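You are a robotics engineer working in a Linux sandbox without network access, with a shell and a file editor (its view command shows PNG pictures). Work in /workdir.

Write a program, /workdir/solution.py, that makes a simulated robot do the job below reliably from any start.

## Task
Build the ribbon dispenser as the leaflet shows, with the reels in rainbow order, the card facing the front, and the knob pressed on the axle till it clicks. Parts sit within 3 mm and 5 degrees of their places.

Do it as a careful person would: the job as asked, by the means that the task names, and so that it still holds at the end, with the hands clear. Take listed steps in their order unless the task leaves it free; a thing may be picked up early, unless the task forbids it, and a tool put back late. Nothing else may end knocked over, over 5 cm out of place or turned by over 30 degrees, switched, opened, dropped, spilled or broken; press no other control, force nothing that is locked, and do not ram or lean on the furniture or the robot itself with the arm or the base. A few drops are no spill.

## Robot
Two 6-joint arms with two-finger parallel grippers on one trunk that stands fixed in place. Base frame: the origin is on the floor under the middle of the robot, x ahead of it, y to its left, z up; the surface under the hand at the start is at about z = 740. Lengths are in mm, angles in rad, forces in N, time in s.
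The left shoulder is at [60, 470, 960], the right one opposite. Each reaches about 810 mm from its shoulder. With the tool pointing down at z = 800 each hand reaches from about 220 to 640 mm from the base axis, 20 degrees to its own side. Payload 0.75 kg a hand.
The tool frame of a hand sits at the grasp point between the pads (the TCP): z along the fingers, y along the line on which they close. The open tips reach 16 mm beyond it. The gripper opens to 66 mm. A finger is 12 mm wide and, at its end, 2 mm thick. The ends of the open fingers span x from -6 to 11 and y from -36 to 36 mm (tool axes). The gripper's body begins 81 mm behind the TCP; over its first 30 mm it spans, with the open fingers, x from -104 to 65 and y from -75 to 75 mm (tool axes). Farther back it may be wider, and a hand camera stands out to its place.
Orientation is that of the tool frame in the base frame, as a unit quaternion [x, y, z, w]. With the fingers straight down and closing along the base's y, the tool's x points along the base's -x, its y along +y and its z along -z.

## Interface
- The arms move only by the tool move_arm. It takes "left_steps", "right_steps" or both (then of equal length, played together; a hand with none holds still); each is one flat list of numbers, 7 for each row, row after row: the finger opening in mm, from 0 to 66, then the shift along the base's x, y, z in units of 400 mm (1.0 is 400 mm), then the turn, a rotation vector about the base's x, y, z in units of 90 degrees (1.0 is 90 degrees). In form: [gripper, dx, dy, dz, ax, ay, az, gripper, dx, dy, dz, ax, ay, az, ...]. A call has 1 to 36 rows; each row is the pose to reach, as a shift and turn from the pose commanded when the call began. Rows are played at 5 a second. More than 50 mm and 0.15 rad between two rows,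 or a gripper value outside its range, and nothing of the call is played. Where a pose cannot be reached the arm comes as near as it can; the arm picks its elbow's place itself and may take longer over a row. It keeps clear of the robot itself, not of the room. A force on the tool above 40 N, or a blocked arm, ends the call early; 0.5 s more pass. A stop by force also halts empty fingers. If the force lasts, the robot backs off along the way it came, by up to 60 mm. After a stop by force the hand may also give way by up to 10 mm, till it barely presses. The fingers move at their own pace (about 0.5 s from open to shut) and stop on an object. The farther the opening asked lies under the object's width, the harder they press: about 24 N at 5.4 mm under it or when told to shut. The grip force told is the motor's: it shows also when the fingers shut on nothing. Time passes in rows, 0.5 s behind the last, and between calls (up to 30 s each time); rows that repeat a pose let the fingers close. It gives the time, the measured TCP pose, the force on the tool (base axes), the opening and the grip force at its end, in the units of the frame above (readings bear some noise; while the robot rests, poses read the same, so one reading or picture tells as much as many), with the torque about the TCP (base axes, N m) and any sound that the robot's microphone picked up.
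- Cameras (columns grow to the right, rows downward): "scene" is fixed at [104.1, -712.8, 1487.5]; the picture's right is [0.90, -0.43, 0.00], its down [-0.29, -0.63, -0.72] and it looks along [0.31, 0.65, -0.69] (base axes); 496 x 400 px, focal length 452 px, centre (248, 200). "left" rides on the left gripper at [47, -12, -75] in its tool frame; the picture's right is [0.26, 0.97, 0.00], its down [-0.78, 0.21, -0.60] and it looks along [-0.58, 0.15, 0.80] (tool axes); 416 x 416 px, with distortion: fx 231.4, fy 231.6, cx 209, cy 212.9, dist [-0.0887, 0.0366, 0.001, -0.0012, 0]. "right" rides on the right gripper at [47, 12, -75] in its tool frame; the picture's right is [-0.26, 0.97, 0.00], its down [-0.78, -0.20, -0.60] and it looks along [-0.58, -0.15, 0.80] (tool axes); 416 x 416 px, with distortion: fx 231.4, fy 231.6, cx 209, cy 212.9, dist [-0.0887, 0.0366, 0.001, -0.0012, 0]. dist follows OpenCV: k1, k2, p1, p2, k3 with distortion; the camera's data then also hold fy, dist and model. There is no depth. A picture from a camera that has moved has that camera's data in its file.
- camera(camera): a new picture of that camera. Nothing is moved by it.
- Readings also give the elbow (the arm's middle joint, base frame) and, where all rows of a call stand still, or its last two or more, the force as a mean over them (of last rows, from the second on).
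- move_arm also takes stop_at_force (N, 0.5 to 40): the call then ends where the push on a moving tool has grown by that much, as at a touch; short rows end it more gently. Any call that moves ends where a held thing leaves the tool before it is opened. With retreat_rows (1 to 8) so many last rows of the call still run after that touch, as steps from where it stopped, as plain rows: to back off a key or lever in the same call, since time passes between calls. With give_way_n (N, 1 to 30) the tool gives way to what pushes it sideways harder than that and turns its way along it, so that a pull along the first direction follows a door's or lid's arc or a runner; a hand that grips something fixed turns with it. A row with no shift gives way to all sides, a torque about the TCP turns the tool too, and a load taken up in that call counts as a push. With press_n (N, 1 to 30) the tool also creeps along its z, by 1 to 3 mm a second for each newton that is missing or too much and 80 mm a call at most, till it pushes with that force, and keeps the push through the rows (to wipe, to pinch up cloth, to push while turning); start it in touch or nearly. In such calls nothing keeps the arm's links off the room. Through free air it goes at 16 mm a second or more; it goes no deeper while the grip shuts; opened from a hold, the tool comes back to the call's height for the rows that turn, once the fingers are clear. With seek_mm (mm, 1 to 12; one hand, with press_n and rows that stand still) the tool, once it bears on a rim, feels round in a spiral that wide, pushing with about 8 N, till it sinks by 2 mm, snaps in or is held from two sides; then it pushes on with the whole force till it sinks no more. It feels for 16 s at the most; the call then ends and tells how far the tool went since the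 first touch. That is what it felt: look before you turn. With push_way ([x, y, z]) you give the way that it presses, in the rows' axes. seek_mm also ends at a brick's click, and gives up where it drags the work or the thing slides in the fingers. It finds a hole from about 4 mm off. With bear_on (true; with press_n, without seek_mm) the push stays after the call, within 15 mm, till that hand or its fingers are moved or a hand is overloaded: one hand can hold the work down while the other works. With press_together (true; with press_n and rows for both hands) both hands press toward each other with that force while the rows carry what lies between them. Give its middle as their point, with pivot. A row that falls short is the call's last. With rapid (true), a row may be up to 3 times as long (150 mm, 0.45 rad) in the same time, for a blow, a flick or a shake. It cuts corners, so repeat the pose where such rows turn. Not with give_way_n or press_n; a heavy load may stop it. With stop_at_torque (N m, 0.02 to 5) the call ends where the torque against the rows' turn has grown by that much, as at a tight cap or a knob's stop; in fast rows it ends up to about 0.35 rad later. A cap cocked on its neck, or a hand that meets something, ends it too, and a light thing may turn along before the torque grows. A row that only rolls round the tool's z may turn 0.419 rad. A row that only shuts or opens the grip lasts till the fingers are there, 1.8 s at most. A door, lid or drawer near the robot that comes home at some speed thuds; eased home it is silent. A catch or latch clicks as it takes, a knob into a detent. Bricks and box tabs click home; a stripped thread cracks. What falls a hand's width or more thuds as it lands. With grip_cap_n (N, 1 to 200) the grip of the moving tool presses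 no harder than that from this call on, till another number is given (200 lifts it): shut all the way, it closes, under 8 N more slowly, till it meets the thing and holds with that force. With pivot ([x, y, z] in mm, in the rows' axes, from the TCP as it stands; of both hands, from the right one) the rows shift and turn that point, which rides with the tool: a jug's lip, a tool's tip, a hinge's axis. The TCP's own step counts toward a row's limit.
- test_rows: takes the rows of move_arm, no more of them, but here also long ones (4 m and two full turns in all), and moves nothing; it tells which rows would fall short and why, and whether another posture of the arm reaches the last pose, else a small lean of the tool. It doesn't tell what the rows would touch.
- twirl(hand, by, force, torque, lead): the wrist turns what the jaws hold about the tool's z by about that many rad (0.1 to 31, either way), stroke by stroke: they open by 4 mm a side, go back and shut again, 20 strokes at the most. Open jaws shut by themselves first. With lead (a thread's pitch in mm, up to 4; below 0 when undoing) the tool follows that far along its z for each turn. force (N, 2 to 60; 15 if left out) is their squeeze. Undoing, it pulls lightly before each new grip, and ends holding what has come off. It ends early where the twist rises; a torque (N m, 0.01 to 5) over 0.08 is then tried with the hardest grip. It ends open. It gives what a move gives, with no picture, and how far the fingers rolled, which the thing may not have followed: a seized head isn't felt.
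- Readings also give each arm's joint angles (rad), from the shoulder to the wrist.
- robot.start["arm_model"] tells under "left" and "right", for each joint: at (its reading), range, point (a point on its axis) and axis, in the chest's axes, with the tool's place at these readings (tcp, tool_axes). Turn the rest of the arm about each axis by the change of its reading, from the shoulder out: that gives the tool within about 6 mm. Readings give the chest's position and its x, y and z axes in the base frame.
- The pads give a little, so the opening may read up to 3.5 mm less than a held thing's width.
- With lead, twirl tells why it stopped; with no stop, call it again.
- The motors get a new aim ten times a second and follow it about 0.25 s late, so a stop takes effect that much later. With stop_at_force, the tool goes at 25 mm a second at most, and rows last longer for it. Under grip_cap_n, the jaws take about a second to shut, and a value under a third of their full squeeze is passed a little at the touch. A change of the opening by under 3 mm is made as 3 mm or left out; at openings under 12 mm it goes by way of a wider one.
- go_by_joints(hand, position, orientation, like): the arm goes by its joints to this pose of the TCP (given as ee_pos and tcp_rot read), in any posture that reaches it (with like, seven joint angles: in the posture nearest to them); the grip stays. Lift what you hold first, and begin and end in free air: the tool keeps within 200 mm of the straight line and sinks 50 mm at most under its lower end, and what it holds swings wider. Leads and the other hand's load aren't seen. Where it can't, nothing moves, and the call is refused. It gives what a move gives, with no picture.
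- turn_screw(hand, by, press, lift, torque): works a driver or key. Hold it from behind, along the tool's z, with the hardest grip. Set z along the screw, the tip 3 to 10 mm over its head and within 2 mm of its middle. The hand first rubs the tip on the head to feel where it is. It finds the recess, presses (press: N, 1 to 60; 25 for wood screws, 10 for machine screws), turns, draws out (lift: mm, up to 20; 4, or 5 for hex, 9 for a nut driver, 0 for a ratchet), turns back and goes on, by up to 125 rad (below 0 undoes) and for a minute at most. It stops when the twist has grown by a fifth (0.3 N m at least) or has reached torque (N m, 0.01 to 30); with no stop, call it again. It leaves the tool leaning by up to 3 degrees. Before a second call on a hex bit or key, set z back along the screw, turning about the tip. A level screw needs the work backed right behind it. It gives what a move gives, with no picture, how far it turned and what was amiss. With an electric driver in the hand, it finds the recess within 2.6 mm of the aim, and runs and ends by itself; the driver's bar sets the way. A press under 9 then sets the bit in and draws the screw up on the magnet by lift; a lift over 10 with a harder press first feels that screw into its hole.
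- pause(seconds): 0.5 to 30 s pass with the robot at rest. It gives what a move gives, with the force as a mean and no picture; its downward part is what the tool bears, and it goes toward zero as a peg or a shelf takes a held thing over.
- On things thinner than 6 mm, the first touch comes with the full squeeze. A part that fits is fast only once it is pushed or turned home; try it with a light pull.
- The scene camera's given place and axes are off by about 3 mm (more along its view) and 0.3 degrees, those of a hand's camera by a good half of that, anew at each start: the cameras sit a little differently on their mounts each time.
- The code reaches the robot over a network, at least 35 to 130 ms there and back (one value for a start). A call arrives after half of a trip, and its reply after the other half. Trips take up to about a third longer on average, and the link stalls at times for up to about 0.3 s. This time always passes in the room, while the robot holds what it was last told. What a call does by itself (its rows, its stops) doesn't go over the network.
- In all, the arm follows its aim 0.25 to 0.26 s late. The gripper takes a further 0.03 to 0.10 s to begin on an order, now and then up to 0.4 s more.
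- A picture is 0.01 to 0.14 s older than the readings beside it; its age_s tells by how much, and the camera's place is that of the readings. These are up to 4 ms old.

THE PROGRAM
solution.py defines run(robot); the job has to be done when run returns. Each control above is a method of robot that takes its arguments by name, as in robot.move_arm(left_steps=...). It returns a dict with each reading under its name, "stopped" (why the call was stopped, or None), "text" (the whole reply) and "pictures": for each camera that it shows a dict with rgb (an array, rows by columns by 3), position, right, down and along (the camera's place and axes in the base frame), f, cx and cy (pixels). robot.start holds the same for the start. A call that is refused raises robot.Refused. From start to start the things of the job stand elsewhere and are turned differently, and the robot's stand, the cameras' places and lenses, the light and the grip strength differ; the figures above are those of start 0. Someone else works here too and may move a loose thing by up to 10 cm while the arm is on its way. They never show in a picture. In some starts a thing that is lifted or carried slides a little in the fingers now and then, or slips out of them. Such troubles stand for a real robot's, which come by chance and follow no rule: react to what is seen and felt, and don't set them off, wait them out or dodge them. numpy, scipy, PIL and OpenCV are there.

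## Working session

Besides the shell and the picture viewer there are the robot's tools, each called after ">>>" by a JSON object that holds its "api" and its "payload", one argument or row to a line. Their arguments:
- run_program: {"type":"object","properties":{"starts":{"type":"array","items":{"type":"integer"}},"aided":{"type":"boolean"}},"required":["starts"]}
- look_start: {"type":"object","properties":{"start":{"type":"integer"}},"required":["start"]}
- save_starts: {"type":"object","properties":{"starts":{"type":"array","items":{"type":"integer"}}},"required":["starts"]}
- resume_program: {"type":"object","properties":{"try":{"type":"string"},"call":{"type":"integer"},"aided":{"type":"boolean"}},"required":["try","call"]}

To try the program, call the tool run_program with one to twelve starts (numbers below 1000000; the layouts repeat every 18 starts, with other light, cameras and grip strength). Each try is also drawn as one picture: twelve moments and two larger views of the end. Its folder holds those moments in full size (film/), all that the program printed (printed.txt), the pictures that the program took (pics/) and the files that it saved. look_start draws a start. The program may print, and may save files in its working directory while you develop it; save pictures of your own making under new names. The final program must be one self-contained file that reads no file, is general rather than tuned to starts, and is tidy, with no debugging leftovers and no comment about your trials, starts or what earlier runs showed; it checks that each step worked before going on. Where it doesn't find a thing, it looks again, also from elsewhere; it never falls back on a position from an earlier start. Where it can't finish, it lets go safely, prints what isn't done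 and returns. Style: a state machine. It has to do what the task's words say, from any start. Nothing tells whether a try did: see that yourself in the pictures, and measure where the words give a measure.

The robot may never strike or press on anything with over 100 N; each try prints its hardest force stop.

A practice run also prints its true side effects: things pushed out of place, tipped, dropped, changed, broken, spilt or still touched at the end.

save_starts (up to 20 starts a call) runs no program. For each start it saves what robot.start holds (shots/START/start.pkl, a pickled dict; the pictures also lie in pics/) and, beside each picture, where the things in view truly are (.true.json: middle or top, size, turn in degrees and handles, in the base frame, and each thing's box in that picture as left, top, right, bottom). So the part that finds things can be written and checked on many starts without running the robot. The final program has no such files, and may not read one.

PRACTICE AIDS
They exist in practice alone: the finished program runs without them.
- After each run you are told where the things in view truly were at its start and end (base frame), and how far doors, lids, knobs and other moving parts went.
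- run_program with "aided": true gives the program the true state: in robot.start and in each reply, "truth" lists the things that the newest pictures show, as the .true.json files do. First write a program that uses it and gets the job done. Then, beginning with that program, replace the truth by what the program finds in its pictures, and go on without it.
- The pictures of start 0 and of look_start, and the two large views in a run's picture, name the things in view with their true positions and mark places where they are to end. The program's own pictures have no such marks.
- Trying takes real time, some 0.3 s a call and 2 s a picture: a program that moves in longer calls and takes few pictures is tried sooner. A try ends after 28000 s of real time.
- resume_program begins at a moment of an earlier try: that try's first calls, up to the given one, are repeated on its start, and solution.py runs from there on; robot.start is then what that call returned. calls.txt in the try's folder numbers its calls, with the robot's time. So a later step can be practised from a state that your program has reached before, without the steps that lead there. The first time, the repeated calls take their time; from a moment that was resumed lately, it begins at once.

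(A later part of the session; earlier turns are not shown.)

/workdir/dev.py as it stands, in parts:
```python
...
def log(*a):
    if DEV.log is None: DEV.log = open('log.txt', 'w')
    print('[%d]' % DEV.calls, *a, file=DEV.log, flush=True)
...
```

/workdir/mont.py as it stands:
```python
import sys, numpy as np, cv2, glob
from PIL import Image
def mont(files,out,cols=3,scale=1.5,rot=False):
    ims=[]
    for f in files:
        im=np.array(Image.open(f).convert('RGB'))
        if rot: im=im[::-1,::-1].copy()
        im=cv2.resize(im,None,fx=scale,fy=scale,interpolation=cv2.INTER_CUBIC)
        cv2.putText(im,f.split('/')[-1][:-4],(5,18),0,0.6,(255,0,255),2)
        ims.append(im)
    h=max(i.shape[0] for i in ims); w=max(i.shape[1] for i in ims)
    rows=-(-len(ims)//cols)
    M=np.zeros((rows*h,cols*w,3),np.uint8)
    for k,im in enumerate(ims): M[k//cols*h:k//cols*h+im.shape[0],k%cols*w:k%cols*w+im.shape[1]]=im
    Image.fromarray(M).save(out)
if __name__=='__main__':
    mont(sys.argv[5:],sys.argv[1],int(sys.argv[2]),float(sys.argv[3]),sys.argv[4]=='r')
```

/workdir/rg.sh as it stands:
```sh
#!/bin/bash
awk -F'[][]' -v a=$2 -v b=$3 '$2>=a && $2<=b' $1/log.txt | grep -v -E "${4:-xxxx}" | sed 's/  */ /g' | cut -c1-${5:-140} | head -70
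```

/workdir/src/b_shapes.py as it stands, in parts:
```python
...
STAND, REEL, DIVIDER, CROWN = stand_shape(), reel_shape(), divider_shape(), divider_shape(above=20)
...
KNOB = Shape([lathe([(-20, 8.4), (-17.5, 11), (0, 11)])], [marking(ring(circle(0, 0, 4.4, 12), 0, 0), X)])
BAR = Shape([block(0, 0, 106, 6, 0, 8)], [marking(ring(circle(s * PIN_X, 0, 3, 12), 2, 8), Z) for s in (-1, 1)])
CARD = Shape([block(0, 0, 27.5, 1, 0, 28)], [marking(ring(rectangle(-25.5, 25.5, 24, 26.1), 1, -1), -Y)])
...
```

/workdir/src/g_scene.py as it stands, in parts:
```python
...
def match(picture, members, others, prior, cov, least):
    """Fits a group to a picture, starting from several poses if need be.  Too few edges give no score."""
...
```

View /workdir/tmp/m.png

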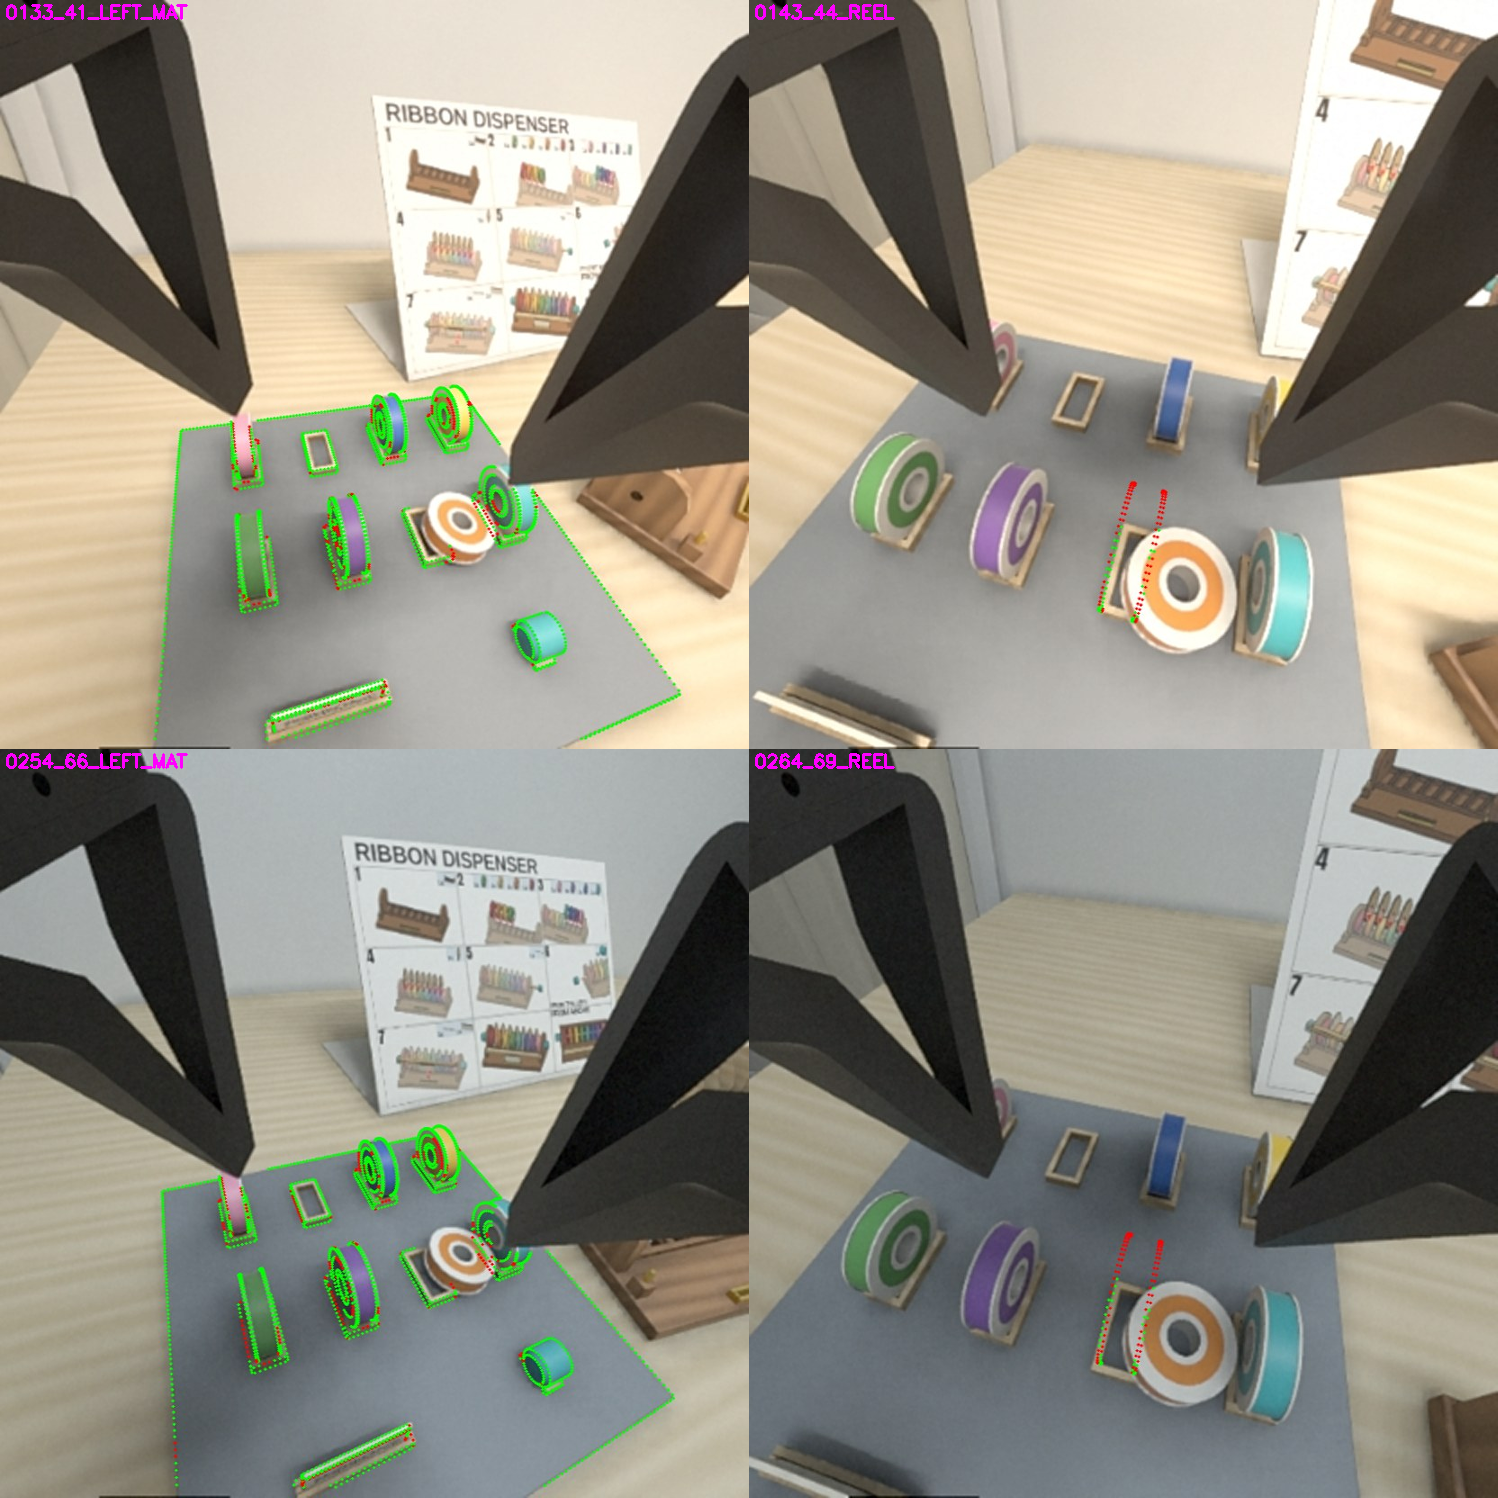

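```bash
cd /workdir; ./rg.sh runs/035_start29 1225 1262 "travel|fit STAND|grip" 120 | tail -34; cat lib.py | head -40; python3 - <<'E'
import re,glob
for d in sorted(glob.glob('/workdir/runs/03[35]_start*')):
    out=[]
    for l in open(d+'/log.txt'):
        m=re.match(r'\[(\d+)\]\s+fit (REEL|DIVIDER|BAR|CARD|KNOB) score (\S+) n (\d+) moved \[(.*?)\] r\[(.*?)\]',l)
        if m:
            t=[float(x) for x in m[5].split()]; r=[float(x) for x in m[6].split()]
            if float(m[3])>0.6 and (max(map(abs,t))>2.8 or max(map(abs,r))>4): out.append('%s %s %s %s'%(m[1],m[2][:3],t,r))
    print(d[-11:],len(out),out[:3])
E
```

```text
[1225] glide left by [ 2.2 -4.1 -5.3] err [-0.9 0.5 -0.3] r[ 0.4 0.1 -0.1] lead [ 2.9 -4.6 6.1] F [-3.7 10.2 1.2] w 0.7
[1226] glide left by [ 0.9 -0.5 -6.9] err [ 1. -3.9 2.5] r[-0.7 -0.5 0.3] lead [ 1.8 -0.7 3.5] F [ 0.7 -4.1 3.7] w 0.7
[1227] glide left by [-1. 3.9 -9.4] err [ 1. -2.9 2.7] r[-0.6 -0.2 0.3] lead [1.2 0.2 1.9] F [ 0.3 -2.4 4. ] w 0.7
[1228] glide left by [-1. 2.9 -9.6] err [ 0.6 -1. 0.8] r[-0.3 0. -0.1] lead [1.1 0. 2.2] F [ 0.6 -2. 3.1] w 0.7
[1231] fit CARD score 0.76 n 45 moved [-0.1 -0.2 0.1] r[-0.3 0.1 -0. ] sd [0.2 0.2 0.6] r[0.2 0.5 0.3] 0.04s
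[1231] fit CARD score 0.62 n 70 moved [ 0.1 -1. -3.1] r[-0.3 0.1 -0.1] sd [0.4 0.6 0.4] r[0.6 0.6 0.6] 0.05s
[1232] glide left by [ 0. 0.6 -5.5] err [0. 0.7 0.2] r[ 0.1 0.2 -0.3] lead [ 1.3 -1.1 2.3] F [ 0.9 -2.3 3. ] w 0.7
[1233] glide left by [-0. -0.7 -5.7] err [ 0.3 1. -0.1] r[ 0.1 0.1 -0. ] lead [ 1. -1.7 2.6] F [ 0.7 -1.1 3.5] w 0.7
[1234] glide left by [-0.3 -1. -5.3] err [0.9 0.9 0.2] r[0.2 0.1 0.3] lead [ 0.2 -2.1 2.3] F [ 1.8 -2. 3.1] w 0.7
[1237] fit CARD score 0.85 n 46 moved [-0. 0. 0.3] r[-0. 0. -0.] sd [0.3 0.1 0.8] r[0.2 0.5 0.3] 0.01s
[1237] fit CARD score 0.79 n 68 moved [-0. -0.1 -0. ] r[-0.1 -0.1 0. ] sd [0.4 0.6 0.5] r[0.6 0.6 0.6] 0.05s
[1238] glide left by [-0.6 -1.2 -3.4] err [ 0.2 0.6 -1.7] r[0.1 0.1 0.3] lead [ 0.5 -2.3 4.1] F [ 1.6 -3.3 1.7] w 0.7
[1239] glide left by [-0.2 -0.6 -1.6] err [0.5 0.7 0.1] r[-0. -0. -0.] lead [ 0.1 -2.6 3.1] F [ 0.2 -0.7 4. ] w 0.7
[1240] glide left by [-0.5 -0.7 -3.5] err [ 0. 1.1 -1.1] r[ 0.2 0.1 -0. ] lead [ 0.4 -3.3 4.2] F [-0.1 1.4 2.4] w 0.7
[1240] GATE card [-1.2 0.2 9.9]
[1241] glide left by [-0. -1.1 -2.9] err [0.2 0.6 0.3] r[ 0.1 -0. -0.1] lead [ 0.2 -3.3 3.3] F [-0.6 3.6 3. ] w 0.7
[1242] glide left by [-0.2 -0.6 -3.1] err [-0.3 0.8 -0.6] r[ 0.2 0.1 -0.1] lead [ 0.6 -3.8 4. ] F [-0.6 4. 3.2] w 0.7
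[1243] glide left by [ 0.3 -0.8 -2.3] err [-0.2 -0.2 -0.3] r[ 0.1 0. -0.1] lead [ 0.6 -3.1 4. ] F [-0.1 2. 4.6] w 0.7
[1244] glide left by [ 0.2 0.2 -2.6] err [ 0.4 -0.3 1.5] r[-0.1 -0.1 -0.1] lead [ 0.1 -3. 2.4] F [0.5 1.3 4.5] w 0.7
[1244] DOWN card [ 0.4 0.3 -0. ]
[1244] ===== let_go card t=1471 real 763
[1246] glide left by [ 0. 0. 10.] err [-0.5 0.6 -7.1] r[ 0.2 0.1 -0. ] lead [ 2.5 -7.5 24. ] F [ 3.6 -8.5 -5.3] w 13.7
[1247] glide left by [ 0.5 -0.6 60.2] err [-1.7 2.7 -6.1] r[ 0.7 0.3 -0. ] lead [ 2.9 -7.6 27.2] F [-0.4 1.1 -5.1] w 13.
[1248] glide left by [ 0. 0. 50.] err [-0.3 -0. 0.9] r[-0.5 -0.2 0. ] lead [ 2.1 -5.1 26.3] F [-0.7 0.5 -5.8] w 66.0
[1248] ===== confirm card t=1477 real 766
[1250] SEATED card right []
[1255] SEATED card left []
[1258] SEATED card left []
[1261] SEATED card left []
[1261] TROUBLE the card does not sit right
[1261] ===== recover card t=1495 real 773
import pickle,time,json,sys,glob,os
exec('\n'.join(open(f).read() for f in sorted(glob.glob('/workdir/src/*.py'))))
np.set_printoptions(suppress=True,linewidth=200,precision=1)
def readT(r,n): return pose(Rotation.from_quat(r[n+'_tcp_rot']).as_matrix(),r[n+'_ee_pos'])
def moves(run):
    "(call, arm, side, cmd, read before, read after, reply, kwargs)"
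    rec=pickle.load(open(run+'/rec.pkl','rb')); st=int(run.split('start')[1])
    out=[]; cmd={}; prev={}
    for c,name,k,r in rec:
        if name!='move_arm': continue
        for n,side in (('left',1),('right',-1)):
            if n+'_steps' in k and '_cmd' in r and n in prev: out.append((c,n,side,r['_cmd'][n],prev[n],readT(r,n),r,k))
            prev[n]=readT(r,n)
    return out
033_start19 0 []
033_start20 3 ['180 REE [0.0, -2.7, -5.5] [-2.1, -0.1, 0.2]', '432 REE [-0.1, -0.4, -4.8] [-1.0, 0.1, -0.1]', '654 DIV [-0.0, 0.8, -5.4] [-0.6, 0.1, -0.2]']
033_start21 1 ['802 DIV [-0.0, -1.4, -5.1] [-0.5, -0.0, 0.2]']
033_start22 0 []
035_start23 2 ['1120 KNO [-1.5, 0.5, 0.8] [-0.0, -6.5, -0.0]', '1124 KNO [-4.3, -0.0, 3.3] [0.0, -20.8, 0.0]']
035_start24 1 ['77 REE [-0.0, -1.4, -4.4] [-1.2, -0.1, 0.1]']
035_start25 0 []
035_start26 2 ['619 DIV [0.1, 2.2, -5.0] [0.9, -0.0, 0.0]', '1235 BAR [-1.0, 0.0, -4.2] [-0.1, -0.0, -0.1]']
035_start27 1 ['1148 KNO [0.4, -0.0, 2.3] [0.0, -4.1, -0.0]']
035_start28 3 ['677 DIV [-0.1, -0.3, -5.3] [0.3, 0.1, 0.0]', '789 DIV [0.2, 1.7, -5.2] [2.0, -0.1, -0.1]', '935 DIV [0.1, 3.5, -4.3] [5.2, -0.1, -0.2]']
035_start29 2 ['1231 CAR [0.1, -1.0, -3.1] [-0.3, 0.1, -0.1]', '1347 CAR [1.4, 0.1, 2.1] [0.0, -6.0, -0.2]']
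035_start30 1 ['344 REE [-0.1, -1.0, -4.0] [-1.7, 0.1, -0.0]']
```

```bash
cd /workdir; ./rg.sh runs/035_start29 1248 1275 "glide|grip" 120 | head -16; ./rg.sh runs/035_start23 1095 1126 "glide|fit STAND" 120 | head -20;  python3 mont.py tmp/m.png 3 0.65 6 runs/035_start29/ov/1250_* runs/035_start29/ov/1255_* runs/035_start29/ov/1258_* $(ls runs/035_start23/ov/*KNOB* | sed -n '2p;3p;4p')
```

```text
[1248] ===== confirm card t=1477 real 766
[1250] fit STAND score 0.35 n 385 moved [-0. -0.7 -0.1] r[-0. -0. 0.2] sd [0.3 0.8 0.4] r[0.1 0.1 0.5] 0.20s
[1250] SEATED card right []
[1251] travel right [ 260. -400. 990.] margin 86 err [-0.9 1.1 -4.2] r[-0.7 0.9 0.1]
[1253] travel left [124.3 109.8 910.1] margin 31 err [ 2. 1.7 -9.8] r[ 1.9 -0.3 0.5]
[1255] fit STAND score 0.31 n 414 moved [ 0.5 -0.3 -0. ] r[-0. 0. 0.1] sd [0.4 0.9 0.5] r[0.1 0.1 0.4] 0.22s
[1255] SEATED card left []
[1256] travel left [104.2 70.3 910.1] margin 31 err [ 2.6 4.3 -5. ] r[ 0.9 0. -0.1]
[1258] fit STAND score 0.26 n 376 moved [-0.2 -1. -0.1] r[-0. 0. -0.2] sd [0.5 1.1 0.5] r[0.1 0.1 0.5] 0.21s
[1258] SEATED card left []
[1259] travel left [125.4 62.2 937.9] margin 61 err [ -0.1 5.6 -16.6] r[ 2.6 -0.5 0. ]
[1261] fit STAND score 0.37 n 356 moved [ 0.1 -0.3 -0.2] r[-0. 0. -0.1] sd [0.3 0.8 0.4] r[0.1 0.1 0.4] 0.21s
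[1261] SEATED card left []
[1261] TROUBLE the card does not sit right
[1261] ===== recover card t=1495 real 773
[1262] travel left [260. 400. 990.] margin 86 err [ 0.7 0.6 -3.6] r[0.5 0.7 0. ]
[1097] ===== confirm axle t=1264 real 631
[1099] SEATED axle left [[83 31]]
[1099] ===== choose knob t=1265 real 631
[1099] ===== take knob t=1265 real 631
[1100] travel right [ 260. -400. 990.] margin 86 err [ 1.4 2.8 -4. ] r[-0.4 0.9 0.3]
[1102] travel left [398.5 319. 814.9] margin 105 err [-1.1 -1.8 0.2] r[ 0.1 0. -0.4]
[1104] fit LEFT_MAT score 0.94 n 286 moved [ 0.5 0.2 -0.2] r[0. 0. 0.] sd [0.4 0.2 0.3] r[0.1 0.1 0.1] 0.02s
[1104] fit KNOB score 0.94 n 82 moved [-0.2 -0. 0.2] r[-0.1 0.1 0.1] sd [0.4 0.1 0.5] r[1.5 0.5 0.5] 0.01s
[1107] fit LEFT_MAT score 0.97 n 295 moved [ 0.1 0.1 -0.2] r[0. 0. 0.] sd [0.3 0.2 0.3] r[0.1 0.1 0.1] 0.02s
[1107] fit KNOB score 0.96 n 82 moved [-0.1 -0. 0.1] r[-0.1 -0. 0.1] sd [0.4 0.1 0.4] r[1.5 0.5 0.5] 0.01s
[1115] grip left 0 -> 23.6 33.2 hand moved [ 1.1 0.2 -0. ] r[ 0.1 -0.1 0.1]
[1120] fit KNOB score 0.68 n 47 moved [-1.5 0.5 0.8] r[-0. -6.5 -0. ] sd [0.6 0.1 0.4] r[0.4 0.6 0.3] 0.12s
[1120] ===== choose knob t=1293 real 641
[1120] ===== mount_knob knob t=1293 real 641
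[1121] travel left [432.9 168.6 812.7] margin 59 err [-6.1 4. -6. ] r[ 0.5 1. -0.1]
[1122] travel right [312.9 57.3 939.2] margin 23 err [ 2.1 -6.4 -9.1] r[-1.2 0.4 -0.6]
[1124] fit KNOB score 0.68 n 48 moved [-4.3 -0. 3.3] r[ 0. -20.8 0. ] sd [0.7 0.8 0.5] r[0.7 2.7 0.7] 0.12s
[1126] fit KNOB score 0.61 n 45 moved [ 0.4 -0. 0.7] r[ 0. -0.1 -0. ] sd [0.3 0.1 0.3] r[0.3 0.6 0.3] 0.04s
[1126] fit KNOB score 0.71 n 49 moved [-0.2 -0.2 0. ] r[ 0. -0.1 -0. ] sd [0.4 0.5 0.3] r[0.7 0.6 0.7] 0.09s
```

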